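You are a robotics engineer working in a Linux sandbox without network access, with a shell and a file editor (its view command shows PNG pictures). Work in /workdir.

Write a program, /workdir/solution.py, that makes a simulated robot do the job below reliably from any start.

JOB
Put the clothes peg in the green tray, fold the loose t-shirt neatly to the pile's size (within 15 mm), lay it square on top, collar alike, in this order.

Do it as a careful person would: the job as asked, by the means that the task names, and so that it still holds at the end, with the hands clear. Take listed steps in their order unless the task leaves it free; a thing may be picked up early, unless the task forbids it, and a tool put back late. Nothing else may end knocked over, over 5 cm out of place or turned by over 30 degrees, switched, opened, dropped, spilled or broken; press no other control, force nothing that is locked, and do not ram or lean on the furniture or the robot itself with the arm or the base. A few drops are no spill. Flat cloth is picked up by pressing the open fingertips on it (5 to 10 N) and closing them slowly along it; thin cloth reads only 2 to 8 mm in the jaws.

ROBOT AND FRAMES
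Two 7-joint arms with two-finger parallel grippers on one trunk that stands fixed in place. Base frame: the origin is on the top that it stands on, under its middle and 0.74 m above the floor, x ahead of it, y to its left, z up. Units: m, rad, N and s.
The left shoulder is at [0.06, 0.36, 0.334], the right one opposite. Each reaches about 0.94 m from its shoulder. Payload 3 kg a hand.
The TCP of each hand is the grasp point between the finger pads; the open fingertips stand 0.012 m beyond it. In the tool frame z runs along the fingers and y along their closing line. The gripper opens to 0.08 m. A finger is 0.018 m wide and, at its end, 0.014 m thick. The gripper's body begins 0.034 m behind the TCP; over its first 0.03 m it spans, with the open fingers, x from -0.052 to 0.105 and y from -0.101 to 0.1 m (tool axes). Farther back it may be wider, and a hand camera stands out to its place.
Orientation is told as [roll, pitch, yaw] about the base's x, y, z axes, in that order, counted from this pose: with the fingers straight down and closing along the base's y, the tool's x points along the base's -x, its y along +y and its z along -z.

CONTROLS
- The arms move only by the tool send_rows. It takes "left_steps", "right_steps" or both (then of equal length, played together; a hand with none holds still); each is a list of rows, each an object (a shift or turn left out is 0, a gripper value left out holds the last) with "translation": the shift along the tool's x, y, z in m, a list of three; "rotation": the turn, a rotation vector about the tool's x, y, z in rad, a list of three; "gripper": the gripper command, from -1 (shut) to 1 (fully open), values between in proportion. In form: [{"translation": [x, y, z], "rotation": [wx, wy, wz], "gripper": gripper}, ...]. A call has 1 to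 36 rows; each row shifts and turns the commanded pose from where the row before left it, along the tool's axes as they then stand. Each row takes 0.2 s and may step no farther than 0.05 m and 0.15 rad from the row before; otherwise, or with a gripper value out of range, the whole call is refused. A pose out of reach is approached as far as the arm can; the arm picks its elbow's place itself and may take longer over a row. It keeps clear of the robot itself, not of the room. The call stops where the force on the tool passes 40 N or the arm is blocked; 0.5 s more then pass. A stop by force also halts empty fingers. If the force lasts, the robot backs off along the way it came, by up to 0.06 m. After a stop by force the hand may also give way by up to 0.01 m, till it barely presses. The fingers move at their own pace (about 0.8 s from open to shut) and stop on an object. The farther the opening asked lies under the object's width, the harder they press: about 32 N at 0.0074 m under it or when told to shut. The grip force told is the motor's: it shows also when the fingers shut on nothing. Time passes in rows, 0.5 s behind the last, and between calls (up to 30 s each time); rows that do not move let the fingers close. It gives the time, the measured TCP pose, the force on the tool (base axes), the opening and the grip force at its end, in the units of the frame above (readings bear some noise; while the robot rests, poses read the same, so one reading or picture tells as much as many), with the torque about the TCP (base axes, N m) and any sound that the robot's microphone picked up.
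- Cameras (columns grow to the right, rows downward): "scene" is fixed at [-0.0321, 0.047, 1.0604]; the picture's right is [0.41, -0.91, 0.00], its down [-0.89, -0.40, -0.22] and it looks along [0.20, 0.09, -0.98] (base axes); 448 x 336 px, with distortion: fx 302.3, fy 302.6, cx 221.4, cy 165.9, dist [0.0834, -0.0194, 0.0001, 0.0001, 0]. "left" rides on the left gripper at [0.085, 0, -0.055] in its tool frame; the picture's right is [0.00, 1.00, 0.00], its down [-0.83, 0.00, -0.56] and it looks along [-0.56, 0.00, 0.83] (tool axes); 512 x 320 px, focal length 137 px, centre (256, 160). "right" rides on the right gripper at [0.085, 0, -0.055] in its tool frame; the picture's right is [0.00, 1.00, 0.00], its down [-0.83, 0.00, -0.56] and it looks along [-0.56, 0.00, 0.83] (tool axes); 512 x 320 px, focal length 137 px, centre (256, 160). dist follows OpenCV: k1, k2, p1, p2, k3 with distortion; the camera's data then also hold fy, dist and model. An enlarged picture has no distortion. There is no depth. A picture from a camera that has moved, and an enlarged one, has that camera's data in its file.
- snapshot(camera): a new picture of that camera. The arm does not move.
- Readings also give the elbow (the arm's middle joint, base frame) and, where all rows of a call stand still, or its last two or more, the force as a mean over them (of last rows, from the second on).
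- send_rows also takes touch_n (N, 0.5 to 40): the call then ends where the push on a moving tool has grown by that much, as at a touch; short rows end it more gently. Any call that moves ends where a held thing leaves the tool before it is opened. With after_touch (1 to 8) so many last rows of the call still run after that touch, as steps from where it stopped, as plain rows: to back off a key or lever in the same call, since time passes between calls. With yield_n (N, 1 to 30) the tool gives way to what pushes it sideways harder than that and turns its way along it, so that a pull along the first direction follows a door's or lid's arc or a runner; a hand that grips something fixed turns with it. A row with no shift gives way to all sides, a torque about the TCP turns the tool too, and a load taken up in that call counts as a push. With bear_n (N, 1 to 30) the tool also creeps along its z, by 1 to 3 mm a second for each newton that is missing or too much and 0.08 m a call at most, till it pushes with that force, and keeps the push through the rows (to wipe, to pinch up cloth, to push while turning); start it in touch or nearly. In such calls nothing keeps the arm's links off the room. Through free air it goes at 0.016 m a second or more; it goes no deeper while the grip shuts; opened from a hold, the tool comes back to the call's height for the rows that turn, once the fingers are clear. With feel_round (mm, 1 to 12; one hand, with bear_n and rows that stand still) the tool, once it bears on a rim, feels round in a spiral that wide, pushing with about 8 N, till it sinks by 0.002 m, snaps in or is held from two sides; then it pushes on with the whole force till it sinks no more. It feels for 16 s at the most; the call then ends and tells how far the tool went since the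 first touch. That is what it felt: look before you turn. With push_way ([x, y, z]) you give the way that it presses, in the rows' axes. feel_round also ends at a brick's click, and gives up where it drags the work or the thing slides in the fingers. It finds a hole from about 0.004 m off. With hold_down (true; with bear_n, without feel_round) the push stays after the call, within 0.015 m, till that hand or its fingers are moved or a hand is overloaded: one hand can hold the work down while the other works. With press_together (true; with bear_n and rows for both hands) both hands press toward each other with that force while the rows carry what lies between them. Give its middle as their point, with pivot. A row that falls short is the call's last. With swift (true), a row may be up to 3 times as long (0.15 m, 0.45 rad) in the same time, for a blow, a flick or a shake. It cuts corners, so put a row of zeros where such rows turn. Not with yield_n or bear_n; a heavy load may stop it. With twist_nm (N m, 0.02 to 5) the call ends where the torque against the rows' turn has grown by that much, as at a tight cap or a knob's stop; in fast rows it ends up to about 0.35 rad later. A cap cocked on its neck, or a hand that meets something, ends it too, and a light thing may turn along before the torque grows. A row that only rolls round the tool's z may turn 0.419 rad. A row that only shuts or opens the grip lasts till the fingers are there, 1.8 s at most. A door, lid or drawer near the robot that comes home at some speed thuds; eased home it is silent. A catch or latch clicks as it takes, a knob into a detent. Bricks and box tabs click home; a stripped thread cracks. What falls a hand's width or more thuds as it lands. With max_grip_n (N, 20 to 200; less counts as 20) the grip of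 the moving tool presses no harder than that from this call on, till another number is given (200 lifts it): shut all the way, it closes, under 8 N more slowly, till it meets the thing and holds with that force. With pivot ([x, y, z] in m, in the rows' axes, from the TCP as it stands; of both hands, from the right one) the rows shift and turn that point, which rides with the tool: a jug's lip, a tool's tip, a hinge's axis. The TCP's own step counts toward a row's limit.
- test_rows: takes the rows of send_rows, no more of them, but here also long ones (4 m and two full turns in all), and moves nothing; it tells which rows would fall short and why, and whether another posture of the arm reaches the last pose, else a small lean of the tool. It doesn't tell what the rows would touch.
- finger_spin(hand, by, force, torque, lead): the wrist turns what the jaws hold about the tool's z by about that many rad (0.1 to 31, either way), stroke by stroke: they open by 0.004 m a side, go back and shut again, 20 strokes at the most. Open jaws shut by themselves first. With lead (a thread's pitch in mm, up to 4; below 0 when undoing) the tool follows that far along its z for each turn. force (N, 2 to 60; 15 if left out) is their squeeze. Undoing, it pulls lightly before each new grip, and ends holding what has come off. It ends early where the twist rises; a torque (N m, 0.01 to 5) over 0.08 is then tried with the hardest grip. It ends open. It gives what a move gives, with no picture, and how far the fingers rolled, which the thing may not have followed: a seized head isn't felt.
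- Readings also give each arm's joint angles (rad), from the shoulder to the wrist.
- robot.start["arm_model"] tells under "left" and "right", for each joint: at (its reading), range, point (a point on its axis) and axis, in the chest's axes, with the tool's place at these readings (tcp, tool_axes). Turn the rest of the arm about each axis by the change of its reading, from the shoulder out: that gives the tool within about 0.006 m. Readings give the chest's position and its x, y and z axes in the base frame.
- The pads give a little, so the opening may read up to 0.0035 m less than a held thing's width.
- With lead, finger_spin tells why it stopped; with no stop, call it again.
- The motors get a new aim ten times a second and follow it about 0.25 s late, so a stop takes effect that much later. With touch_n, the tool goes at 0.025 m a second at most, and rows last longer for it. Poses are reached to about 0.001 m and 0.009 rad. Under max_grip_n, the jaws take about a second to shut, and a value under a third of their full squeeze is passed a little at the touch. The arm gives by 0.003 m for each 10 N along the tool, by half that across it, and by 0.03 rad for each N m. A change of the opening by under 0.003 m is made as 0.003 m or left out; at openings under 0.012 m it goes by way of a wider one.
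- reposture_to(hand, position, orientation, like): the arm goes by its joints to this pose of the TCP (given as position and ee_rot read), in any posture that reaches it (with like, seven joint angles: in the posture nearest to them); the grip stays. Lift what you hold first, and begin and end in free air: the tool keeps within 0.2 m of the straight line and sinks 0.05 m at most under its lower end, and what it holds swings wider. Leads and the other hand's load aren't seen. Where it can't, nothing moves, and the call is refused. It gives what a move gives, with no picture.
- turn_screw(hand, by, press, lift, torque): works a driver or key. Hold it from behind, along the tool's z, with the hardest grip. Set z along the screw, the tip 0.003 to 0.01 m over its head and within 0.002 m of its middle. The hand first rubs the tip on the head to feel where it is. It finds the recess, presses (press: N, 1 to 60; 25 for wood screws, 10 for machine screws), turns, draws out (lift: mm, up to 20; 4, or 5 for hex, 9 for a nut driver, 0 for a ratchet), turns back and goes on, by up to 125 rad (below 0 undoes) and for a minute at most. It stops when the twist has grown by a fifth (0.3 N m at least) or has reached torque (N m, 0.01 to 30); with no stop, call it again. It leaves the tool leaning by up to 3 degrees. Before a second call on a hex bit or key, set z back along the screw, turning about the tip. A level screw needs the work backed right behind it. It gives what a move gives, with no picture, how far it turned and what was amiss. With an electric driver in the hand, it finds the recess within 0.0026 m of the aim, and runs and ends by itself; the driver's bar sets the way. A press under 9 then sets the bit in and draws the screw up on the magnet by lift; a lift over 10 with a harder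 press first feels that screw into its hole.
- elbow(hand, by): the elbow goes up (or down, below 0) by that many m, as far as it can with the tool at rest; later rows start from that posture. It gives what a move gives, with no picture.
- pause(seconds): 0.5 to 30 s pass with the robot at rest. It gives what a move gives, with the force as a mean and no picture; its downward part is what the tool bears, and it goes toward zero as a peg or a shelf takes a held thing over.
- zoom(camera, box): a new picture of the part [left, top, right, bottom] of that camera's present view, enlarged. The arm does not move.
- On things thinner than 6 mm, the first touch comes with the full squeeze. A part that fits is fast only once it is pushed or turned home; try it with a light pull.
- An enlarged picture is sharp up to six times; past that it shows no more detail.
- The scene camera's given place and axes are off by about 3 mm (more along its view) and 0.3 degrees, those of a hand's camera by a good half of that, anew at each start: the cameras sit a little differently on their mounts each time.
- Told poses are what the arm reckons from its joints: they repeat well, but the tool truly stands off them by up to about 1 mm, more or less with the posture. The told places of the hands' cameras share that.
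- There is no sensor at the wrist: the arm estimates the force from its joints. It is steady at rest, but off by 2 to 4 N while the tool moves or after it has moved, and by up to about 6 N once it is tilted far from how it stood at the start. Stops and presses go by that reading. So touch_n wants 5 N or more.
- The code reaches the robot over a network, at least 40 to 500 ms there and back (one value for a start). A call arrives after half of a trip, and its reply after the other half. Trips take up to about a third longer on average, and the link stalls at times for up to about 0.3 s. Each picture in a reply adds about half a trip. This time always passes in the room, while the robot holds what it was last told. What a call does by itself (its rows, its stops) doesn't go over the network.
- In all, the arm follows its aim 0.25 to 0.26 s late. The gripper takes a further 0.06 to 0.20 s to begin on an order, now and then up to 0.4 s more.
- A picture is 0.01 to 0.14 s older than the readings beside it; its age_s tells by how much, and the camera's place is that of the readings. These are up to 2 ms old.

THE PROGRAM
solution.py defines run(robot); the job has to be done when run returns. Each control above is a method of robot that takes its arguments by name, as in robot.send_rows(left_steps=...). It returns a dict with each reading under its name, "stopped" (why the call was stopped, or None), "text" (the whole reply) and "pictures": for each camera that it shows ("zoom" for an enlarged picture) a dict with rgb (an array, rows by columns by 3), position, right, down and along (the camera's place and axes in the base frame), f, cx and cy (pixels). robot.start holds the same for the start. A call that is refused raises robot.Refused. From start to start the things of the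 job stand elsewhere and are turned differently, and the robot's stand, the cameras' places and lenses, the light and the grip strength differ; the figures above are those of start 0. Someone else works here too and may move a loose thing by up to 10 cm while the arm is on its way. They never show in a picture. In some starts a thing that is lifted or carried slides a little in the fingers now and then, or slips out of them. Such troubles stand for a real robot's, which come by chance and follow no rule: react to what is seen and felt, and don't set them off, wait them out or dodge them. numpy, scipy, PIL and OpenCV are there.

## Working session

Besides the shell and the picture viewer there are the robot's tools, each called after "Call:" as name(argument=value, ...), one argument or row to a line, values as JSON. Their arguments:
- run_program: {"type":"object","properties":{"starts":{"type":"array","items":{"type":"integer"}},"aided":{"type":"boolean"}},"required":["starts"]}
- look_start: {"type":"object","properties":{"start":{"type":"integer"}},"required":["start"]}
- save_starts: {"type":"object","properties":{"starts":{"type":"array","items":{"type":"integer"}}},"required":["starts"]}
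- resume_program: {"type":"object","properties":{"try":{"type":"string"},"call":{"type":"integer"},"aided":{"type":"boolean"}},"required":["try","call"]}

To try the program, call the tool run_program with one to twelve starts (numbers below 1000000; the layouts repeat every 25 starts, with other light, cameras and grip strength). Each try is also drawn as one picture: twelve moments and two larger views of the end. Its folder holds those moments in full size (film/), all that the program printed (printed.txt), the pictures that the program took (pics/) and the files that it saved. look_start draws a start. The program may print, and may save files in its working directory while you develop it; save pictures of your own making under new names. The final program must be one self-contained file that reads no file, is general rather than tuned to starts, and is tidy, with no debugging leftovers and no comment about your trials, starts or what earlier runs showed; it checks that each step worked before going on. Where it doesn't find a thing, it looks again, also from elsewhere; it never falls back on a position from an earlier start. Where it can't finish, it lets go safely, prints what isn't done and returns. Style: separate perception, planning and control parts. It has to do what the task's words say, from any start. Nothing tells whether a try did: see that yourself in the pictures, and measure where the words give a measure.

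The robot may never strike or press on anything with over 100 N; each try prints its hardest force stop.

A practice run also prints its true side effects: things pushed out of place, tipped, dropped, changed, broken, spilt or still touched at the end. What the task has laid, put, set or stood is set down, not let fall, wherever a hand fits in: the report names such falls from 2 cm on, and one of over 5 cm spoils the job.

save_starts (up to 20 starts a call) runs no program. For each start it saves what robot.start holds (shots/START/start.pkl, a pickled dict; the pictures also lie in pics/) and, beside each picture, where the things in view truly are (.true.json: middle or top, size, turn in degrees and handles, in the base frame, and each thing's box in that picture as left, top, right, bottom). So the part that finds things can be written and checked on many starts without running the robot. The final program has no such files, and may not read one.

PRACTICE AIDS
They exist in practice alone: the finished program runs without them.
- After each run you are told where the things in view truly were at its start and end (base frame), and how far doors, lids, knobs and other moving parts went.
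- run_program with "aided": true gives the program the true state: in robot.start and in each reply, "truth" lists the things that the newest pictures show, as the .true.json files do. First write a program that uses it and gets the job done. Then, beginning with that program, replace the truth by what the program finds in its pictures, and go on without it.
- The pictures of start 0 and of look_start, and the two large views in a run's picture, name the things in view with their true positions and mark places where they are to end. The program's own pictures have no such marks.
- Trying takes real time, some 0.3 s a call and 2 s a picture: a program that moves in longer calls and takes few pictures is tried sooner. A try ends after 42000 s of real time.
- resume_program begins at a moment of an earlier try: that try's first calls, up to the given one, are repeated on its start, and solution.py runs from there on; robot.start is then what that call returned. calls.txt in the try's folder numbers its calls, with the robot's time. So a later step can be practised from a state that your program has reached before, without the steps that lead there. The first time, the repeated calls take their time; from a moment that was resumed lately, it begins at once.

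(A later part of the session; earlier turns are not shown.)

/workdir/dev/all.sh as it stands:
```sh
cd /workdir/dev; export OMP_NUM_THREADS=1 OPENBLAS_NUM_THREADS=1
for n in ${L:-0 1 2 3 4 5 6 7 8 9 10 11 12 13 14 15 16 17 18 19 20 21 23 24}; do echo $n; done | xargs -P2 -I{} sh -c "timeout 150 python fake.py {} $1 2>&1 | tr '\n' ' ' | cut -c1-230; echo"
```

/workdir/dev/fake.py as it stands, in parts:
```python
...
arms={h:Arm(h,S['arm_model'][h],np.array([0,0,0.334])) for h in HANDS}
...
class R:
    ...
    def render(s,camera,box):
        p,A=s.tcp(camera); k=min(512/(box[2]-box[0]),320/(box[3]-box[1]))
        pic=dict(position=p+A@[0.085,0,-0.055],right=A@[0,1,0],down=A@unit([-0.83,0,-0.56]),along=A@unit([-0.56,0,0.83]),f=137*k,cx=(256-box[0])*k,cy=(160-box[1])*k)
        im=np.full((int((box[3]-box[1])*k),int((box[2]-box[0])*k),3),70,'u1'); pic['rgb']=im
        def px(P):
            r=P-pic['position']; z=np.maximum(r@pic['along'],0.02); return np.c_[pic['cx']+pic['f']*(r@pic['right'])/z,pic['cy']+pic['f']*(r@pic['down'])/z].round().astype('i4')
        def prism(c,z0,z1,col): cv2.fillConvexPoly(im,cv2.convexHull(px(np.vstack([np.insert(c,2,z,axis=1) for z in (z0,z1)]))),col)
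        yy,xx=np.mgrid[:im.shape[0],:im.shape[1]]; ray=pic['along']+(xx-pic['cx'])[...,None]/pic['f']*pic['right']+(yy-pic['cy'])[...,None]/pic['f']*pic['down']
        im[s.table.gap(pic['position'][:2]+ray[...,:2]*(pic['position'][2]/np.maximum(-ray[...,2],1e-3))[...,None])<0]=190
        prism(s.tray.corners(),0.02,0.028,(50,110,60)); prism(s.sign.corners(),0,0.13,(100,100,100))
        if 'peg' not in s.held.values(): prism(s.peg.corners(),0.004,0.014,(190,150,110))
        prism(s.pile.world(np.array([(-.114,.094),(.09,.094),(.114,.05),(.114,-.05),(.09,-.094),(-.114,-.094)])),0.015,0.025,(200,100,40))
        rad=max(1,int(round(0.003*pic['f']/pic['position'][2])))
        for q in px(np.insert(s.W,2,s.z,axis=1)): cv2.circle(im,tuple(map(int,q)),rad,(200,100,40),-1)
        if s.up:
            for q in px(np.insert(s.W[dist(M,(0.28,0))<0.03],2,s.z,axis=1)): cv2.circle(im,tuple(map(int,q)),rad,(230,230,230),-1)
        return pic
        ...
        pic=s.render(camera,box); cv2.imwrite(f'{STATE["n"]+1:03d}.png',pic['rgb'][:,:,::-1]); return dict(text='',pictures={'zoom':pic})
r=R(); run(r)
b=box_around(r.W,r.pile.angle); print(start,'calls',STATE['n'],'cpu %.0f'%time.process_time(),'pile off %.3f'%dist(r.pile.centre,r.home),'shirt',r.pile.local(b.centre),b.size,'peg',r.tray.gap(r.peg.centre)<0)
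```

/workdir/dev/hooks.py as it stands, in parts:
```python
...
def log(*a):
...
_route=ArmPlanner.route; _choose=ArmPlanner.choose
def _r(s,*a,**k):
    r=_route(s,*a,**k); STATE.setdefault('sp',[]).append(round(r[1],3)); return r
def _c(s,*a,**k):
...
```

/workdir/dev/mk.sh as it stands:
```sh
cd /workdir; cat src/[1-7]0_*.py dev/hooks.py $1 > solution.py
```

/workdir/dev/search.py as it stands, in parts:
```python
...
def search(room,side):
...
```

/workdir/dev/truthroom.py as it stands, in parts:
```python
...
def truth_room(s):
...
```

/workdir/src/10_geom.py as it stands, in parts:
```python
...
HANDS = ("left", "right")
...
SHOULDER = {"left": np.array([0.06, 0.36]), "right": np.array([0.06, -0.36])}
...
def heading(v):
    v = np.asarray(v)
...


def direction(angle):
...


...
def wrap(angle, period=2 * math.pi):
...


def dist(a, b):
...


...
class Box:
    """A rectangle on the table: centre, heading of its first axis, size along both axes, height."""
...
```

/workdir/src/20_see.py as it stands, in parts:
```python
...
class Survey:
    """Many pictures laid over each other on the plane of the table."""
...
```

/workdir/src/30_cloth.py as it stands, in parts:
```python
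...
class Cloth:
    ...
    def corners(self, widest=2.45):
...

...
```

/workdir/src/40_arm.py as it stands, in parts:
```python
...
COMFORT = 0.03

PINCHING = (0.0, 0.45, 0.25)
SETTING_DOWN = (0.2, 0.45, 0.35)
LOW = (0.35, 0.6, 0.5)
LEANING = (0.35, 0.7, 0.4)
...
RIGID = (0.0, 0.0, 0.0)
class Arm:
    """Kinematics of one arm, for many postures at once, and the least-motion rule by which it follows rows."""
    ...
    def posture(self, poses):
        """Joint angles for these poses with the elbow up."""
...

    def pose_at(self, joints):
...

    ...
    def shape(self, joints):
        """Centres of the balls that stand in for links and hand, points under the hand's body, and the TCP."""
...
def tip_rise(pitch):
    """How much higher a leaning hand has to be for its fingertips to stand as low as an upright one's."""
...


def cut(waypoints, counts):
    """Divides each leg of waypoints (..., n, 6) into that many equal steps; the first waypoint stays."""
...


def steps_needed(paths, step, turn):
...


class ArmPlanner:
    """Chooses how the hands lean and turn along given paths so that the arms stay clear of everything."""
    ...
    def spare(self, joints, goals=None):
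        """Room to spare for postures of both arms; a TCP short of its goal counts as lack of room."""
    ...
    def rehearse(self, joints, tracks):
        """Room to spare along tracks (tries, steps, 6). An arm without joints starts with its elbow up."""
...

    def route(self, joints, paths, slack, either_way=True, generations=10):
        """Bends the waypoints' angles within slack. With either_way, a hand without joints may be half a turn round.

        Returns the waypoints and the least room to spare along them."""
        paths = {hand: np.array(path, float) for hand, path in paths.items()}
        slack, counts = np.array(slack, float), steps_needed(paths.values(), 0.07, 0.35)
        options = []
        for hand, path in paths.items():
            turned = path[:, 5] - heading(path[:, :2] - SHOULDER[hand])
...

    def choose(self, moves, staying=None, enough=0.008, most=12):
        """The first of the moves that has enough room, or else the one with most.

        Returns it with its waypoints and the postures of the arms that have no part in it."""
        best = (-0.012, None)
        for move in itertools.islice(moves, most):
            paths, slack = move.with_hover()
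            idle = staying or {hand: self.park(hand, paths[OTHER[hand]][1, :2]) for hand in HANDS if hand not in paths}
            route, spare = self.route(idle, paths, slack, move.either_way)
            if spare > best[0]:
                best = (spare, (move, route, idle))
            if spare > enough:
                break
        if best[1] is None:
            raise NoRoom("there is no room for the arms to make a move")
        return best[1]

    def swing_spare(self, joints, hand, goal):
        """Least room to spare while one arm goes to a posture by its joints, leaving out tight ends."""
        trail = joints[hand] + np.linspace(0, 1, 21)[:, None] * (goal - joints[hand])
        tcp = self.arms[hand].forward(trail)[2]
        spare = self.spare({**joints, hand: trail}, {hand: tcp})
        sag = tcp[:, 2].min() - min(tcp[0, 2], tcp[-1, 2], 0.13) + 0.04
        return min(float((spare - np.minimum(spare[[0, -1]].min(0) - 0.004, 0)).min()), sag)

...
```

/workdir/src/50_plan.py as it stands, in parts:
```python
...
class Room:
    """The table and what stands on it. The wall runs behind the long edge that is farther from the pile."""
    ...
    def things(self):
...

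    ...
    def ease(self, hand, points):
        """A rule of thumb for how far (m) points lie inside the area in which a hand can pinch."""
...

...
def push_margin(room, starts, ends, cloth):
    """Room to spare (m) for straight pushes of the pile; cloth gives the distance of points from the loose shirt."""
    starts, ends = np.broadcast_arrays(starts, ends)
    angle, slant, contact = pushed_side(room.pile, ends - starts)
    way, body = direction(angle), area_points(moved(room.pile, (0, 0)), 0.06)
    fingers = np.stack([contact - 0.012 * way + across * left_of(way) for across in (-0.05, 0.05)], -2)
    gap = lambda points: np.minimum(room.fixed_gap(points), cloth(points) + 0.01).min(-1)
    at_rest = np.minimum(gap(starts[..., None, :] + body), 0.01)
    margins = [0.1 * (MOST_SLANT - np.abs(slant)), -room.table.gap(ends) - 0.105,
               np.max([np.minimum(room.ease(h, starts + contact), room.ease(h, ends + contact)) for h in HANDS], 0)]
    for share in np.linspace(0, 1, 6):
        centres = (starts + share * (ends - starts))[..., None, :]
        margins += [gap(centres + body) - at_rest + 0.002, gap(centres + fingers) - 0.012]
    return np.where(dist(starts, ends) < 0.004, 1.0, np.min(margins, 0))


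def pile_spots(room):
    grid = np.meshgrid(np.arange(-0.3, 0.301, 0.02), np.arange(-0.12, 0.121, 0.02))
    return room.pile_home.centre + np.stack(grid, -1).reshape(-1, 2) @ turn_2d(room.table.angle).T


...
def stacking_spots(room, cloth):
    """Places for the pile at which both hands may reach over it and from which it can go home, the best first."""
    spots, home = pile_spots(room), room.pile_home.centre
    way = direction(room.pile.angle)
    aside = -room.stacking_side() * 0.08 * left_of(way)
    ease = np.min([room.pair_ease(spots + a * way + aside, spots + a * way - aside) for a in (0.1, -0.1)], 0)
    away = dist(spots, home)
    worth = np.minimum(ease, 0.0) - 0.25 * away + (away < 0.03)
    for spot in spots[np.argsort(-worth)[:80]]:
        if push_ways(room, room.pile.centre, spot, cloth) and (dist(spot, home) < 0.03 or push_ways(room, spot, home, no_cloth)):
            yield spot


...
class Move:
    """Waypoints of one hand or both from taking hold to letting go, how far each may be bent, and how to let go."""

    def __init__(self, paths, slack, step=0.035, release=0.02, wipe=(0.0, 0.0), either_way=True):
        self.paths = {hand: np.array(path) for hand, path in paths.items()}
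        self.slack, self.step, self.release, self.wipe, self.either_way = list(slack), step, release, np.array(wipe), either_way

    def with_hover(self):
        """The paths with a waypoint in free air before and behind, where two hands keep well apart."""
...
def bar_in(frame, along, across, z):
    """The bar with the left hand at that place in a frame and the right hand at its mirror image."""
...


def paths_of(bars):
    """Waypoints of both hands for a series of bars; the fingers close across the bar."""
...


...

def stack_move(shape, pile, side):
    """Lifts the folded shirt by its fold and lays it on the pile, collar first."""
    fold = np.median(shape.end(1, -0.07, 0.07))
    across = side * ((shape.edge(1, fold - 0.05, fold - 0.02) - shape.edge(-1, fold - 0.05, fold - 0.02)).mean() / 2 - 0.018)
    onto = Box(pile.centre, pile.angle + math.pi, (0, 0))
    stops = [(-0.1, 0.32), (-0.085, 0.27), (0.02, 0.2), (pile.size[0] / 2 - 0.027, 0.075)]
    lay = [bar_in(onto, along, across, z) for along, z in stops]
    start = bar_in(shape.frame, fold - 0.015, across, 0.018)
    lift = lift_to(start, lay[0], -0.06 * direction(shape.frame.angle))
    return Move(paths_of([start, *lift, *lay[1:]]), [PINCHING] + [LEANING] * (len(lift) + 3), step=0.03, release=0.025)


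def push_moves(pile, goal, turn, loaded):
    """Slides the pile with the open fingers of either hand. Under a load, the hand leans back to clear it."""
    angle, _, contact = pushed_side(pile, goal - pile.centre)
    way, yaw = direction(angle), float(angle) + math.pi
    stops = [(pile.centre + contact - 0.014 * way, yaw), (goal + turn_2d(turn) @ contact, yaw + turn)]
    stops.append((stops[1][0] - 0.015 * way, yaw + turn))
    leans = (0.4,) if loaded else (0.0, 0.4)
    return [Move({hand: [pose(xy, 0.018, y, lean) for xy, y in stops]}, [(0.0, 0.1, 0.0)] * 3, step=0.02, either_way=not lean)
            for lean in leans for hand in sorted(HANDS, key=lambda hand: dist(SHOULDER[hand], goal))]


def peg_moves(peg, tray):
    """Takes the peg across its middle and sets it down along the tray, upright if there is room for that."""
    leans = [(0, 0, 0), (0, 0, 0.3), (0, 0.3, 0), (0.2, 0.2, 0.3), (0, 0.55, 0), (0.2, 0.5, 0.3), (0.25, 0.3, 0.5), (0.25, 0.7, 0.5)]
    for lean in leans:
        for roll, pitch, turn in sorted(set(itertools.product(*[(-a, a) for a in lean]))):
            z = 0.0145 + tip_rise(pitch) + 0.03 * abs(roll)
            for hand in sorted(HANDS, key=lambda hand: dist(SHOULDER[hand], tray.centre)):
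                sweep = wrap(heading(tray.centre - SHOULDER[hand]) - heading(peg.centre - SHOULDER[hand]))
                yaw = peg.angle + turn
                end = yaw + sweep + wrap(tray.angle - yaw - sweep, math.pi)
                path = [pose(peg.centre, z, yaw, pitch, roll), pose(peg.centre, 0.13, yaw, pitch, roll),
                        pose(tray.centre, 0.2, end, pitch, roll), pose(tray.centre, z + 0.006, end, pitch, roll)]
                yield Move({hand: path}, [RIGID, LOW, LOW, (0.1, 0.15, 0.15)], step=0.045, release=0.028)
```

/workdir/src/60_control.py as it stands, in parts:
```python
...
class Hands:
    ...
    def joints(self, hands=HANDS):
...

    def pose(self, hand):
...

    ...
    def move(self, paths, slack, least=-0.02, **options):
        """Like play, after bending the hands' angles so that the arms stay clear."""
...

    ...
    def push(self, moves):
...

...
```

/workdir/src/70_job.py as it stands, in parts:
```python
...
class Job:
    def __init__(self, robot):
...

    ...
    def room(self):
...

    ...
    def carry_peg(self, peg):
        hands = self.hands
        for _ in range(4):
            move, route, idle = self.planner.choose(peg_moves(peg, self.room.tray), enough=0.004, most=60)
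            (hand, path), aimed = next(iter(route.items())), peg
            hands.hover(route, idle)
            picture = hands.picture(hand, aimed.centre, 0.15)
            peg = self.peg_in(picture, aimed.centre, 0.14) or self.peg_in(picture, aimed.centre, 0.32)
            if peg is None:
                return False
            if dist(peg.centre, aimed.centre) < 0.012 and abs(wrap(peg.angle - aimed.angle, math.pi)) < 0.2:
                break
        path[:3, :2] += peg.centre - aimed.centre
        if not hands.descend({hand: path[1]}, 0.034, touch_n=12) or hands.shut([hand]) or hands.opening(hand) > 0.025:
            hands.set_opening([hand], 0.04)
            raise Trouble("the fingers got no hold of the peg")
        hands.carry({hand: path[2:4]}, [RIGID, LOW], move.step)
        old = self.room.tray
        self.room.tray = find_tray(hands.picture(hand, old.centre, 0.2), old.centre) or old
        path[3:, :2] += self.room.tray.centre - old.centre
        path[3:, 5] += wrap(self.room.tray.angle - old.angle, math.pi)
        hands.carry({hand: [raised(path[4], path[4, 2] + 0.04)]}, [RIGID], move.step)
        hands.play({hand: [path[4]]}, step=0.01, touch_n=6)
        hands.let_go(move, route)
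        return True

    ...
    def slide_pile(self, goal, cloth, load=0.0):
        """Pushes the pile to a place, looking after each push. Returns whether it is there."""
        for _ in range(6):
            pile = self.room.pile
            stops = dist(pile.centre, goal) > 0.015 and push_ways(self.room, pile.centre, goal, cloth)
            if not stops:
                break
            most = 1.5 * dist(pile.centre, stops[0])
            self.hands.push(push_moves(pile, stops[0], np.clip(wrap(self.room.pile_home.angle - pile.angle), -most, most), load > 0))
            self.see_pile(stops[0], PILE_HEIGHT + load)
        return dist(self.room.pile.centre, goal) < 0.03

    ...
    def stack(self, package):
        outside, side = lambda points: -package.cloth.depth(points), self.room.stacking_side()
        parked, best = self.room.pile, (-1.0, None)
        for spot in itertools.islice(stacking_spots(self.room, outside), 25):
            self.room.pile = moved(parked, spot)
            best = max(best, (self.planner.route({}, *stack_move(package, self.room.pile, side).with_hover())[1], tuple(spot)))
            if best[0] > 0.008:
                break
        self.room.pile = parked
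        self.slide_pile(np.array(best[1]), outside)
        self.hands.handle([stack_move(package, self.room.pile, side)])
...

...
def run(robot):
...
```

```bash
cd /workdir && python - <<'EOF'
p='/workdir/dev/hooks.py'; s=open(p).read()
s=s.replace('''def _r(s,*a,**k):
    r=_route(s,*a,**k); STATE.setdefault('sp',[]).append(round(r[1],3)); return r''','''def why(s,joints,route):
    sp=s.rehearse(joints,{h:cut(p[None],steps_needed(route.values(),0.07,0.35)) for h,p in route.items()})[0]
    names=['wall','foot','pole','obase','base','low','under','limit']
    for t,n in zip(s.room.things(),['pile','tray']+['sign']*9): names+=[n]*(1+(t.height>0.08))
    names=[h[0]+'.'+n for h in [h for h in joints if h not in route]+list(route) if h in route for n in names+['reach']]+['arms']
    at=np.cumsum(steps_needed(route.values(),0.07,0.35))
    return ' '.join(f'{names[i]}@{np.searchsorted(at,sp[:,i].argmin())+1}/{len(at)}:{sp[:,i].min():.3f}' for i in np.argsort(sp.min(0))[:2] if sp[:,i].min()<0.008)
def _r(s,joints,*a,**k):
    r=_route(s,joints,*a,**k); STATE.setdefault('sp',[]).append(round(r[1],3))
    if r[1]<0.008: print('    route',sys._getframe(1).f_code.co_name,sys._getframe(2).f_code.co_name,why(s,joints,r[0]),file=CALLS)
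    return r''')
open(p,'w').write(s)
p='/workdir/src/70_job.py'; s=open(p).read()
s=s.replace('''            self.hands.push(push_moves(pile, stops[0], np.clip(wrap(self.room.pile_home.angle - pile.angle), -most, most), load > 0))
''','''            turn = np.clip(wrap(self.room.pile_home.angle - pile.angle), -most, most)
            self.room.pile = Box(pile.centre, pile.angle, pile.size)
            try:
                self.hands.push(push_moves(pile, stops[0], turn, load > 0))
            finally:
                self.room.pile = pile
''')
open(p,'w').write(s)
EOF
sh dev/mk.sh; cd dev; sed -i 's/timeout 150/timeout ${T:-90}/' all.sh; L="4 7 3 14 13 23" sh all.sh | grep .; cd /tmp/fake; for n in 4 7; do grep -E 'peg_in|choose' 999_start$n/log.txt | head -5 | cut -c1-150;  grep route 999_start$n/calllog.txt | head -60 | awk '{print $4}' | tr '\n' ' '; echo; done; for n in 3 14 13 23; do echo == $n; sed -n '/peg_is_in/,$p' 999_start$n/calllog.txt | grep -E ' route|> ' | grep -v 'route move' | cut -c1-100; done
```

```text
Not done ['fold the t-shirt', 'lay it on the pile'] there is no room for the arms to make a move 3 calls 121 cpu 24 pile off 0.000 shirt [-0.019  0.469] [0.47  0.407] peg True 
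Not done ['fold the t-shirt', 'lay it on the pile'] there is no room for the arms to make a move 14 calls 135 cpu 38 pile off 0.018 shirt [0.179 0.405] [0.447 0.253] peg True 
23 calls 197 cpu 39 pile off 0.006 shirt [ 0.002 -0.001] [0.235 0.188] peg True 
13 calls 188 cpu 57 pile off 0.005 shirt [0.001 0.   ] [0.236 0.188] peg True 
[23 0m] < peg_in Box([ 0.285 -0.055],45,[0.074 0.011])
[23 0m] choose FAILED [-0.062, -0.151, -0.062, -0.148, -0.062, -0.151, -0.052, -0.082, -0.051, -0.112, -0.04, -0.113, -0.041, -0.115, -0.062, -0.102, 
[29 0m] < peg_in Box([ 0.284 -0.055],-135,[0.074 0.011])
[29 1m] choose FAILED [-0.062, -0.147, -0.062, -0.15, -0.062, -0.155, -0.053, -0.081, -0.051, -0.111, -0.041, -0.116, -0.043, -0.118, -0.062, -0.121, 
[35 1m] < peg_in Box([ 0.285 -0.053],-135,[0.074 0.011])
r.sign@4/5:-0.062 l.reach@4/5:-0.151 r.sign@4/5:-0.062 l.reach@4/5:-0.148 r.sign@4/5:-0.062 l.reach@4/5:-0.151 r.sign@4/5:-0.052 l.reach@4/5:-0.082 r.sign@4/5:-0.051 l.reach@4/5:-0.112 r.sign@4/5:-0.040 l.reach@4/5:-0.113 r.sign@4/5:-0.041 l.reach@4/5:-0.115 r.sign@4/5:-0.062 l.reach@4/5:-0.102 r.sign@4/5:-0.062 l.reach@4/5:-0.098 r.sign@4/5:-0.055 l.reach@4/5:-0.086 r.sign@4/5:-0.054 l.reach@4/5:-0.085 r.sign@4/5:-0.040 l.reach@4/5:-0.130 r.sign@4/5:-0.040 l.reach@4/5:-0.172 r.under@4/5:-0.047 l.reach@4/5:-0.056 r.sign@4/5:-0.049 l.reach@4/5:-0.076 r.sign@4/5:-0.033 l.reach@4/5:-0.067 r.sign@4/5:-0.036 l.reach@4/5:-0.067 r.sign@4/5:-0.059 l.reach@4/5:-0.066 r.sign@4/5:-0.062 l.reach@4/5:-0.050 r.sign@4/5:-0.044 l.reach@4/5:-0.056 r.sign@4/5:-0.042 l.reach@4/5:-0.062 r.sign@4/5:-0.034 l.reach@4/5:-0.073 r.sign@4/5:-0.035 l.reach@4/5:-0.270 r.sign@4/5:-0.037 l.reach@4/5:-0.101 r.sign@4/5:-0.043 l.reach@4/5:-0.096 r.sign@4/5:-0.059 l.reach@3/5:-0.095 r.sign@4/5:-0.054 l.reach@4/5:-0.079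 r.sign@4/5:-0.056 l.reach@4/5:-0.080 r.sign@4/5:-0.062 l.reach@4/5:-0.074 r.sign@4/5:-0.033 l.reach@4/5:-0.127 
[26 0m] < peg_in Box([0.127 0.017],79,[0.074 0.011])
[26 0m] choose FAILED [-0.029, -0.143, -0.035, -0.143, -0.034, -0.132, -0.046, -0.076, -0.038, -0.082, -0.036, -0.112, -0.035, -0.113, -0.049, -0.08, 
[31 0m] < peg_in Box([0.127 0.018],81,[0.074 0.011])
[31 1m] choose FAILED [-0.031, -0.143, -0.023, -0.144, -0.023, -0.142, -0.046, -0.08, -0.038, -0.079, -0.034, -0.104, -0.033, -0.123, -0.044, -0.074, 
[36 1m] < peg_in Box([0.126 0.017],80,[0.074 0.011])
l.sign@4/5:-0.029 r.reach@4/5:-0.143 l.sign@4/5:-0.035 r.reach@4/5:-0.143 l.sign@4/5:-0.034 r.reach@4/5:-0.132 l.sign@4/5:-0.046 r.reach@4/5:-0.076 l.sign@4/5:-0.038 r.reach@4/5:-0.082 l.sign@4/5:-0.036 r.reach@4/5:-0.112 l.sign@4/5:-0.035 r.reach@4/5:-0.113 l.sign@4/5:-0.049 r.reach@4/5:-0.080 l.sign@4/5:-0.047 r.reach@4/5:-0.080 l.sign@4/5:-0.047 r.reach@4/5:-0.073 l.sign@5/5:-0.046 r.reach@4/5:-0.080 l.sign@4/5:-0.032 r.reach@4/5:-0.118 l.sign@4/5:-0.032 r.reach@4/5:-0.132 l.sign@4/5:-0.054 r.reach@4/5:-0.064 l.sign@4/5:-0.051 r.reach@4/5:-0.059 l.sign@4/5:-0.052 r.reach@4/5:-0.067 l.sign@4/5:-0.050 r.reach@1/5:-0.076 l.sign@4/5:-0.051 r.reach@4/5:-0.050 l.sign@4/5:-0.050 r.reach@4/5:-0.041 l.sign@4/5:-0.051 r.reach@4/5:-0.048 l.sign@4/5:-0.053 r.reach@4/5:-0.052 l.sign@4/5:-0.048 r.reach@4/5:-0.074 l.sign@4/5:-0.048 r.reach@4/5:-0.086 l.sign@4/5:-0.039 r.reach@4/5:-0.106 l.sign@4/5:-0.038 r.reach@4/5:-0.102 l.sign@4/5:-0.052 r.reach@4/5:-0.056 l.sign@4/5:-0.051 r.limit@1/5:-0.181 l.limit@3/5:-0.031 r.reach@4/5:-0.062 l.sign@4/5:-0.050 r.reach@4/5:-0.053 l.sign@4/5:-0.043 r.reach@4/5:-0.101 
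== 3
[48 0m] > slide_pile  [0.57  0.266] 
[51 0m] > hang_and_spread  Cloth([0.223 0.11 ],area 0.031,print False,whole True) 0
    route lay_held hang_and_spread r.pole@6/8:0.004 r.obase@5/8:0.005
[73 0m] > spread_by  (Corner([ 0.184 -0.184],1.5),Corner([0.328 0.267],1.8))
    route choose _c r.limit@2/9:0.003
    route choose _c l.limit@8/10:-0.016 l.base@8/10:0.004
    route choose _c r.limit@2/9:-0.008 r.under@1/9:0.006
    route choose _c r.limit@2/9:-0.012 r.reach@2/9:-0.007
    route choose _c r.limit@2/10:-0.032 r.reach@1/10:-0.027
    route choose _c r.limit@1/9:-0.009 r.reach@2/9:-0.004
[88 0m] > lay_by_hem  ([0.36  0.312],[0.091 0.159]) False
    route choose _c r.obase@1/8:0.003
    route choose _c r.obase@1/8:0.005
    route choose _c arms@4/8:-0.033 l.limit@1/8:-0.019
    route choose _c arms@4/8:-0.033 l.limit@1/8:-0.025
    route choose _c l.limit@1/6:-0.021 r.limit@1/6:-0.014
    route choose _c arms@1/6:-0.084 r.pole@1/6:-0.016
[119 0m] > set_down  [0.401 0.22 ]
== 14
[49 0m] > slide_pile  [0.681 0.392] 
[62 0m] > hang_and_spread  Cloth([0.339 0.237],area 0.031,print False,whole True) 0
[84 0m] > lay_by_hem  ([0.658 0.237],[0.327 0.323]) True
    route choose _c arms@1/13:-0.010 l.limit@13/13:-0.009
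    route choose _c arms@12/16:-0.060 l.pole@16/16:-0.019
    route choose _c arms@1/16:-0.039 l.limit@16/16:-0.020
    route choose _c l.limit@7/9:-0.017 r.pile@1/9:-0.005
    route choose _c r.reach@1/9:-0.027 l.limit@8/9:0.008
    route choose _c r.pile@1/9:-0.013 l.foot@8/9:0.005
    route choose _c l.limit@5/6:-0.022 l.base@5/6:-0.001
    route choose _c l.limit@5/6:-0.012 l.foot@1/6:0.006
    route choose _c l.limit@5/6:-0.031 r.obase@5/6:-0.006
    route choose _c arms@1/6:-0.058 l.limit@5/6:-0.019
[133 1m] > set_down  [0.339 0.2  ]
== 13
[49 0m] > slide_pile  [0.676 0.388] 
[62 0m] > hang_and_spread  Cloth([0.352 0.156],area 0.031,print False,whole True) 0
[84 0m] > spread_by  (Corner([ 0.301 -0.138],1.7),Corner([0.293 0.335],1.7))
    route choose _c l.limit@2/9:0.006
[99 1m] > lay_by_hem  ([ 0.339 -0.076],[0.578 0.127]) True
    route choose _c arms@1/6:-0.057 l.limit@1/6:0.008
    route choose _c arms@5/6:-0.005
    route choose _c arms@1/6:0.007
    route choose _c arms@1/6:-0.052 l.pile@1/6:-0.005
[156 1m] > stack  Shape(Box([ 0.191 -0.001],45,[0. 0.]))
    route stack g arms@1/10:0.002 l.limit@2/10:0.004
    route stack g l.limit@1/10:0.000
    route stack g l.limit@2/10:0.004
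    route stack g r.reach@9/10:-0.017 l.limit@1/10:-0.002
    route stack g arms@1/10:-0.006 l.limit@1/10:-0.004
    route stack g r.reach@9/10:-0.017 l.limit@1/10:-0.005
    route stack g r.reach@9/10:-0.042 l.limit@1/10:-0.015
    route stack g r.reach@9/10:-0.041 arms@2/10:-0.016
    route stack g r.reach@9/10:-0.042 l.limit@1/10:0.001
    route stack g arms@3/10:-0.001
    route stack g l.limit@2/10:0.003
    route stack g l.limit@1/10:-0.001
    route stack g l.limit@1/10:0.006 arms@1/10:0.006
    route stack g l.limit@1/10:0.001
    route stack g l.limit@2/10:0.005
    route stack g l.limit@1/10:-0.001 arms@1/10:0.008
    route stack g l.limit@1/10:0.004 arms@1/10:0.007
    route stack g l.limit@2/10:0.005
    route stack g l.limit@2/10:0.004
    route stack g l.limit@1/10:0.004
    route stack g arms@3/10:0.002 l.limit@2/10:0.006
    route stack g l.limit@2/10:0.003 arms@1/10:0.004
    route stack g l.limit@1/10:0.004
    route stack g l.limit@2/10:0.002 arms@4/10:0.005
    route stack g l.limit@1/10:0.005 arms@1/10:0.007
[156 1m] > slide_pile  [0.591 0.304] 
    route choose _c arms@1/10:0.003 l.limit@1/10:0.007
[178 1m] > slide_pile  [0.662 0.374]  0.030
[186 1m] > set_down  [0.343 0.157]
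== 23
[50 0m] > slide_pile  [ 0.318 -0.427] 
[53 0m] > hang_and_spread  Cloth([ 0.269 -0.179],area 0.031,print False,whole True) 0
    route lay_held hang_and_spread l.limit@6/7:0.000
[75 0m] > spread_by  (Corner([0.197 0.226],1.8),Corner([ 0.354 -0.219],1.8))
    route choose _c l.limit@8/9:0.003
    route choose _c r.foot@9/10:-0.004 l.limit@1/10:0.005
    route choose _c l.limit@9/9:-0.005 r.foot@8/9:-0.004
    route choose _c l.limit@9/9:-0.035 l.reach@1/9:-0.019
    route choose _c l.limit@2/10:-0.029 r.limit@8/10:-0.011
    route choose _c l.limit@2/9:-0.025 l.reach@1/9:-0.014
[90 0m] > lay_by_hem  ([ 0.126 -0.097],[ 0.394 -0.254]) True
    route choose _c l.wall@8/13:-0.041 arms@9/13:-0.037
    route choose _c l.wall@9/13:-0.055 arms@9/13:-0.029
    route choose _c l.sign@1/6:-0.004 l.sign@1/6:-0.004
    route choose _c l.pile@1/6:-0.015 r.sign@1/6:-0.012
    route choose _c arms@1/6:-0.048
    route choose _c arms@1/6:-0.002
[148 0m] > stack  Shape(Box([0.537 0.119],220,[0. 0.]))
    route stack g l.obase@8/8:-0.021
    route stack g l.obase@8/8:-0.029
    route stack g arms@1/8:-0.018 l.obase@7/8:-0.016
    route stack g l.obase@8/8:-0.027
    route stack g arms@1/8:-0.026 l.obase@8/8:-0.015
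    route stack g l.obase@8/8:-0.057 arms@8/8:0.002
    route stack g l.obase@8/8:-0.037
    route stack g l.obase@8/8:-0.034 arms@1/8:-0.021
    route stack g l.obase@8/8:-0.046 arms@1/8:-0.012
    route stack g l.obase@8/8:-0.011
    route stack g l.obase@8/8:-0.011
    route stack g l.obase@8/8:-0.013
    route stack g l.obase@8/8:-0.013
    route stack g l.obase@8/8:-0.014
[148 1m] > slide_pile  [ 0.388 -0.441] 
    route choose _c r.limit@1/4:-0.042 r.base@1/4:-0.038
    route choose _c l.reach@1/4:-0.120 l.obase@1/4:-0.030
    route choose _c r.limit@4/4:-0.010
    route choose _c l.reach@1/4:-0.158 l.obase@1/4:-0.071
    route choose _c r.limit@1/4:-0.033 r.reach@1/4:-0.019
[179 1m] > slide_pile  [ 0.318 -0.427]  0.030
[195 1m] > set_down  [ 0.34  -0.041]
```

```bash
cd /workdir/dev && cat > lib.py <<'EOF'
import sys,time,glob,os; sys.path.insert(0,'/workdir/dev')
exec(''.join(open(f).read() for f in sorted(glob.glob('/workdir/src/[1-7]0_*.py'))))
from util import topview,loadpic,grid,pickle,json
from truthroom import truth_room
np.set_printoptions(precision=3,suppress=True,linewidth=200)
def true_room(n):
    r=truth_room(n); a=heading(r['along'])
    table=Box(r['along']*(r['s0']+r['s1'])/2+r['back']*(r['front_t']+r['back_t']+0.015)/2,a,(r['s1']-r['s0'],r['back_t']+0.015-r['front_t']))
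    return Room(table,Box(r['pile']['centre'][:2],math.radians(r['pile']['yaw']+90),(0.229,0.189),0.042),Box(r['tray']['centre'][:2],math.radians(r['tray']['yaw']),(0.13,0.10),0.028),[Box(r['sign'],a,(0.21,0.117),0.134)])
def load_arms(n):
    m=pickle.load(open(f'/workdir/shots/{n%25}/start.pkl','rb'))['arm_model']
    return {h:Arm(h,m[h],np.array([0,0,0.334])) for h in HANDS}
def room_of(L):
    b={k:Box(**v) for k,v in L['boxes'].items()}; room=Room(b['table'],b['pile_home'],b['tray'],[Box(**v) for v in L['others']]); room.pile=b['pile']; return room
EOF
cat > /tmp/t.py <<'EOF'
from lib import *
A=load_arms(0); a=A['left']; print(a.limits)
P=ArmPlanner(A,true_room(0)); rs=np.arange(0.1,0.9,0.005)
for z in (0.015,0.06,0.13,0.25,0.35,0.47):
    row=[]
    for yaw,roll,pitch in ((0,0,0),(0,0,0.25),(0,0,0.45),(0,0,0.7),(1.57,0,0),(1.57,0.35,0),(1.57,-0.35,0),(0,0,-0.45),(3.14,0,-0.45)):
        ps=np.array([pose(SHOULDER['left']+r*direction(-0.3),z,yaw-0.3,pitch,roll) for r in rs]); q=a.posture(ps); sp=P.spare({'left':q},{'left':ps[:,:3]})
        ok=sp[:,[4,7,-1]].min(1)>0; row.append('%.3f-%.2f'%(rs[ok].min(),rs[ok].max()) if ok.any() else '    --    ')
    print(z,*row)
EOF
PYTHONPATH=. python /tmp/t.py
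```

```text
Traceback (most recent call last):
  File "/tmp/t.py", line 1, in <module>
    from lib import *
  File "/workdir/dev/lib.py", line 2, in <module>
    exec(''.join(open(f).read() for f in sorted(glob.glob('/workdir/src/[1-7]0_*.py'))))
    ~~~~^^^^^^^^^^^^^^^^^^^^^^^^^^^^^^^^^^^^^^^^^^^^^^^^^^^^^^^^^^^^^^^^^^^^^^^^^^^^^^^^
  File "<string>", line 6, in <module>
ModuleNotFoundError: No module named 'cv2'
```

```bash
cd /workdir/dev && cp /tmp/t.py t.py && python t.py
```

```text
[[-2.862  2.862]
 [-1.728  1.728]
 [-2.862  2.862]
 [ 0.105  3.037]
 [-2.862  2.862]
 [-0.576  3.124]
 [-3.648  2.077]]
0.015 0.285-0.80 0.240-0.75 0.195-0.71 0.140-0.65 0.285-0.80 0.220-0.73 0.390-0.86 0.465-0.87     --    
0.06 0.305-0.81 0.255-0.76 0.210-0.71 0.155-0.65 0.305-0.81 0.235-0.73 0.355-0.87 0.415-0.88     --    
0.13 0.315-0.81 0.260-0.76 0.215-0.71 0.160-0.66 0.315-0.81 0.240-0.73 0.380-0.88 0.390-0.89     --    
0.25 0.280-0.80 0.215-0.74 0.170-0.70 0.140-0.65 0.280-0.80 0.190-0.72 0.365-0.87 0.390-0.89     --    
0.35 0.170-0.78 0.135-0.72 0.100-0.67 0.100-0.62 0.165-0.78 0.120-0.69 0.290-0.85 0.325-0.87     --    
0.47 0.100-0.72 0.100-0.66 0.100-0.62 0.100-0.57 0.100-0.72 0.100-0.64 0.130-0.81 0.160-0.83     --    
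```

```bash
cd /workdir && python - <<'EOF'
p='/workdir/src/40_arm.py'; s=open(p).read()
i=s.index('    def route(self'); j=s.index('    def choose(self')
s=s[:i]+'''    def route(self, joints, paths, slack, twist=0.0, either_way=True):
        """Bends the waypoints' angles within slack, and turns each hand by up to twist over its whole path.

        With either_way, a hand without joints may also be half a turn round.
        Returns the waypoints and the least room to spare along them."""
        paths = {hand: np.array(path, float) for hand, path in paths.items()}
        slack, counts = np.array([*slack, (0, 0, twist)], float), steps_needed(paths.values(), 0.07, 0.35)
        options = []
        for hand, path in paths.items():
            turned = path[:, 5] - heading(path[:, :2] - SHOULDER[hand])
            middle = round((0.78 * self.arms[hand].sense - turned.mean()) / math.pi - 0.5)
            options.append([0] if hand in joints else [m for m in (middle, middle + 1) if either_way or m % 2 == 0])
        turns = np.array(list(itertools.product(*options)))
        bends, weights = np.zeros(turns.shape + slack.shape), np.r_[np.ones(len(slack) - 1), 0.4 * len(slack)][:, None]
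        for generation in itertools.count():
            tries = {hand: np.tile(path, (len(turns), 1, 1)) for hand, path in paths.items()}
            for i, hand in enumerate(paths):
                tries[hand][..., 3:] += bends[:, i, :-1] * slack[:-1] + bends[:, i, -1:] * slack[-1]
                tries[hand][..., 5] += math.pi * turns[:, i, None]
            spare = self.rehearse(joints, {hand: cut(t, counts) for hand, t in tries.items()})
            lack = np.maximum(1 - spare / COMFORT, 0) ** 2 + 4 * np.maximum(0.2 - spare / COMFORT, 0) ** 2
            cost = lack.max(1).sum(-1) + lack.mean(1).sum(-1) + 0.6 * (weights * bends ** 2).sum((1, 3)).mean(-1)
            order = np.argsort(cost)[:12]
            least = float(spare[order[0]].min())
            hopeless = least < -0.1 + 0.004 * generation and generation >= 4
            if cost[order[0]] < 0.15 or not slack.any() or hopeless or generation >= (8 if least > 0.008 else 18):
                return {hand: t[order[0]] for hand, t in tries.items()}, least
            parents = order[(self.random.random((72, len(paths))) ** 2 * len(order)).astype(int)]
            columns = np.arange(len(paths))
            noise = self.random.normal(size=(72, len(paths)) + slack.shape)
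            noise[:, :, :-1] = ndimage.gaussian_filter1d(noise[:, :, :-1], 0.8, axis=2) + 0.5 * self.random.normal(
                size=noise[:, :, :1].shape)
            spread = 0.7 * 0.86 ** generation * self.random.random((72, len(paths), 1, 3))
            turns = np.concatenate([turns[order], turns[parents, columns]])
            bends = np.concatenate([bends[order], np.clip(0.97 * bends[parents, columns] + spread * noise, -1, 1)])

'''+s[j:]
s=s.replace("self.route(idle, paths, slack, move.either_way)","self.route(idle, paths, slack, move.twist, move.either_way)")
s=s.replace("PINCHING = (0.0, 0.45, 0.25)","PINCHING = (0.0, 0.5, 0.2)").replace("SETTING_DOWN = (0.2, 0.45, 0.35)","SETTING_DOWN = (0.25, 0.5, 0.35)").replace("LOW = (0.35, 0.6, 0.5)","LOW = (0.45, 0.7, 0.5)")
s=s.replace('''    def swing_spare(self''','''    def standing_spare(self, hand, poses):
        """Room to spare for one arm alone at each of many poses, with the wrist wound the better way."""
        poses = np.array(poses, float)
        bearing = heading(poses[..., :2] - SHOULDER[hand]) + 0.78 * self.arms[hand].sense
        poses[..., 5] = bearing + wrap(poses[..., 5] - bearing)
        return self.spare({hand: self.arms[hand].posture(poses)}, {hand: poses[..., :3]}).min(-1)

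    def swing_spare(self''')
open(p,'w').write(s)

p='/workdir/src/50_plan.py'; s=open(p).read()
s=s.replace('''    def __init__(self, paths, slack, step=0.035, release=0.02, wipe=(0.0, 0.0), either_way=True):
        self.paths = {hand: np.array(path) for hand, path in paths.items()}
        self.slack, self.step, self.release, self.wipe, self.either_way = list(slack), step, release, np.array(wipe), either_way
''','''    def __init__(self, paths, slack, step=0.035, release=0.02, wipe=(0.0, 0.0), twist=0.7, either_way=True):
        self.paths, self.slack = {hand: np.array(path) for hand, path in paths.items()}, list(slack)
        self.step, self.release, self.wipe, self.twist, self.either_way = step, release, np.array(wipe), twist, either_way
''')
s=s.replace("[(0.0, 0.1, 0.0)] * 3, step=0.02, either_way=not lean)","[(0.0, 0.1, 0.0)] * 3,\n                 twist=0.0, either_way=not lean)")
i=s.index('def peg_moves(')
s=s[:i]+'''def peg_moves(planner, peg, tray):
    """Takes the peg across its middle and sets it down along the tray, leaning no more than the room demands."""
    options = []
    for hand, roll, pitch, turn, skew in itertools.product(HANDS, (0, 0.2, -0.2), np.linspace(-0.6, 0.6, 7),
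                                                           np.add.outer((0, math.pi), (0, 0.3, -0.3, 0.55, -0.55)).ravel(),
                                                           (0, 0.4, -0.4)):
        z = 0.0145 + tip_rise(pitch) + 0.03 * abs(roll)
        sweep = wrap(heading(tray.centre - SHOULDER[hand]) - heading(peg.centre - SHOULDER[hand]))
        yaw = peg.angle + turn
        end = yaw + sweep + wrap(tray.angle + skew - yaw - sweep, math.pi)
        path = [pose(peg.centre, z, yaw, pitch, roll), pose(peg.centre, 0.13, yaw, pitch, roll),
                pose(tray.centre, 0.2, end, pitch, roll), pose(tray.centre, z + 0.006, end, pitch, roll)]
        options.append((hand, path, 0.03 * abs(roll) + 0.012 * (abs(pitch) + abs(wrap(turn, math.pi)) + abs(skew))))
    worth = np.concatenate([np.minimum(planner.standing_spare(hand, [o[1][::3] for o in options if o[0] == hand]).min(-1), 0.02)
                            for hand in HANDS]) - [o[2] for o in options]
    return (Move({options[i][0]: options[i][1]}, [RIGID, LOW, LOW, (0.1, 0.15, 0.1)], step=0.045, release=0.028,
                 twist=0.0, either_way=False) for i in np.argsort(-worth))
'''
s=s.replace('''def stack_move(shape, pile, side):''','''def bars_over(pile, across):
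    onto = Box(pile.centre, pile.angle + math.pi, (0, 0))
    return [bar_in(onto, along, across, z) for along, z in ((-0.1, 0.32), (-0.085, 0.27), (0.02, 0.2), (pile.size[0] / 2 - 0.027, 0.075))]


def stack_move(shape, pile, side):''')
s=s.replace('''    onto = Box(pile.centre, pile.angle + math.pi, (0, 0))
    stops = [(-0.1, 0.32), (-0.085, 0.27), (0.02, 0.2), (pile.size[0] / 2 - 0.027, 0.075)]
    lay = [bar_in(onto, along, across, z) for along, z in stops]
    start = bar_in(shape.frame, fold - 0.015, across, 0.018)
''','''    start, lay = bar_in(shape.frame, fold - 0.015, across, 0.018), bars_over(pile, across)
''')
s=s.replace("[PINCHING] + [LEANING] * (len(lift) + 3), step=0.03, release=0.025)","[PINCHING] + [LEANING] * (len(lift) + 3), step=0.03, release=0.025,\n                twist=0.4)")
s=s.replace("worth = np.minimum(ease, 0.0) - 0.25 * away + (away < 0.03)","worth = np.minimum(ease, 0.0) - 0.25 * away + (away < 0.025) + (away < 0.005)")
s=s.replace('''def pile_spots(room):
    grid = np.meshgrid(np.arange(-0.3, 0.301, 0.02), np.arange(-0.12, 0.121, 0.02))''','''def pile_spots(room):
    grid = np.meshgrid(np.linspace(-0.3, 0.3, 31), np.linspace(-0.12, 0.12, 13))''')
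s=s.replace("np.max([np.minimum(room.ease(h, starts + contact), room.ease(h, ends + contact)) for h in HANDS], 0)]","np.max([np.min([np.minimum(room.ease(hand, at + contact), dist(at + contact, SHOULDER[hand]) - 0.29)\n                               for at in (starts, ends)], 0) for hand in HANDS], 0)]")
open(p,'w').write(s)

p='/workdir/src/70_job.py'; s=open(p).read()
s=s.replace("self.planner.choose(peg_moves(peg, self.room.tray), enough=0.004, most=60)","self.planner.choose(peg_moves(self.planner, peg, self.room.tray), enough=0.004)")
s=s.replace("path[3:, 5] += wrap(self.room.tray.angle - old.angle, math.pi)\n","path[3:, 5] += np.clip(wrap(self.room.tray.angle - old.angle, math.pi), -0.5, 0.5)\n")
s=s.replace('''            best = max(best, (self.planner.route({}, *stack_move(package, self.room.pile, side).with_hover())[1], tuple(spot)))
            if best[0] > 0.008:''','''            spare = self.planner.route({}, paths_of(bars_over(self.room.pile, side * 0.078)), [LEANING] * 4, 0.4)[1]
            best = max(best, (spare, tuple(spot)))
            if spare > (0.004 if dist(spot, self.room.pile_home.centre) < 0.025 else 0.01):''')
open(p,'w').write(s)
p='/workdir/dev/hooks.py'; s=open(p).read()
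s=s.replace("if r[1]<0.008: print('    route',sys._getframe(1).f_code.co_name,sys._getframe(2).f_code.co_name,","if r[1]<0.008: print('    route',sys._getframe(1).f_code.co_name,")
s+='''_transit=ArmPlanner.transit
def _t(s,joints,goals,barred):
    try: return _transit(s,joints,goals,barred)
    except NoRoom:
        log('TRANSIT',{h:s.arms[h].pose_at(q) for h,q in joints.items()},{h:s.arms[h].pose_at(q) for h,q in goals.items()},len(barred)); pickle.dump((joints,goals),open('transit.pkl','wb')); raise
ArmPlanner.transit=_t
'''
open(p,'w').write(s)
p='/workdir/dev/fake.py'; s=open(p).read()
s=s.replace("prism(s.sign.corners(),0,0.13,(100,100,100))","")
s=s.replace("r=R(); run(r)","r=R(); Survey.other_things=lambda *a:[r.sign]; run(r)")
open(p,'w').write(s)
EOF
sh dev/mk.sh; cd dev; L="2 4 7 3 14 1 5 24" sh all.sh | grep .; cd /tmp/fake; cat > /workdir/dev/sp.sh <<'EOF'
for n in $*; do echo $n $(grep -h 'choose ' $n/log.txt 2>/dev/null | python -c "
import sys,re
print(*[('F' if 'FAILED' in l else '')+str(int(1000*max(eval(re.search(r'(\[[-0-9., ]*\])',l.split('choose')[1]).group(1)) or [0]))) for l in sys.stdin])" | cut -c1-150); done
EOF
sh /workdir/dev/sp.sh 999_start{2,4,7,3,14,1,5,24}; grep -h TRANSIT 999_start{2,4,7,3,14,1,5,24}/log.txt | cut -c1-400
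```

```text
Not done ['fold the t-shirt', 'lay it on the pile'] the arms found no free way 2 calls 114 cpu 21 pile off 0.140 shirt [0.052 0.517] [0.461 0.465] peg True 
4 calls 191 cpu 26 pile off 0.002 shirt [0.001 0.   ] [0.235 0.189] peg True 
Not done ['fold the t-shirt', 'lay it on the pile'] there is no room for the arms to make a move 7 calls 124 cpu 16 pile off 0.000 shirt [0.047 0.418] [0.447 0.255] peg True 
Not done ['fold the t-shirt', 'lay it on the pile'] the arms found no free way 14 calls 113 cpu 15 pile off 0.018 shirt [0.143 0.383] [0.488 0.476] peg True 
Not done ['lay it on the pile'] there is no room for the arms to make a move 1 calls 159 cpu 22 pile off 0.017 shirt [0.369 0.168] [0.257 0.275] peg True 
Not done ['fold the t-shirt', 'lay it on the pile'] the arms found no free way 5 calls 87 cpu 12 pile off 0.000 shirt [0.098 0.559] [0.507 0.487] peg True 
Not done ['lay it on the pile'] there is no room for the arms to make a move 24 calls 309 cpu 39 pile off 0.018 shirt [0.252 0.244] [0.284 0.284] peg True 
999_start2 19 60 55 58 8 9
999_start4 23 32 29 23 9 6 24 8 60 25 6 24 20
999_start7 21 48 60 15 10 8 F-19
999_start3 5 59 36 55 -9 24 48 -10 27 41 F-14 F-13 -12 9 60 -11 53 60 F-13 F-27
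999_start14 5 60 53 23 19 9
999_start1 31 17 28 25 18 21 24 26 12 60 F-249
999_start5 18 48 28 12
999_start24 25 10 30 25 27 26 27 25 60 25 26 60 30 27 60 27 -6 9 24 3 25 F-88
[112 0m] TRANSIT {'left': array([ 0.049,  0.148,  0.2  , -0.44 ,  0.187,  0.951]), 'right': array([ 0.283,  0.31 ,  0.2  , -0.108, -0.278,  3.567])} {'left': array([ 0.338, -0.014,  0.479, -0.   ,  0.25 , -0.933]), 'right': array([ 0.447, -0.524,  0.3  , -0.   ,  0.   , -0.4  ])} 0
[111 0m] TRANSIT {'left': array([ 0.083,  0.109,  0.2  , -0.299,  0.729, -0.627]), 'right': array([ 0.261, -0.106,  0.2  , -0.674,  0.38 ,  2.685])} {'left': array([ 0.406,  0.144,  0.479,  0.   ,  0.25 , -0.558]), 'right': array([ 0.447, -0.524,  0.3  , -0.   ,  0.   , -0.4  ])} 0
[23 0m] TRANSIT {'left': array([ 0.407,  0.123,  0.3  , -0.   , -0.001, -0.599]), 'right': array([ 0.369, -0.274,  0.48 , -0.   ,  0.25 ,  0.271])} {'left': array([ 0.407,  0.123,  0.3  ,  0.   ,  0.   , -0.6  ]), 'right': array([ 0.279,  0.034,  0.13 , -0.178,  0.454,  2.968])} 0
[85 0m] TRANSIT {'left': array([ 0.195,  0.168,  0.2  , -0.475, -0.292, -2.537]), 'right': array([ 0.122, -0.107,  0.2  ,  0.267,  0.38 ,  1.528])} {'left': array([ 0.433, -0.067,  0.479,  0.   ,  0.25 , -0.852]), 'right': array([ 0.407, -0.597,  0.3  , -0.   , -0.   , -0.6  ])} 0
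```

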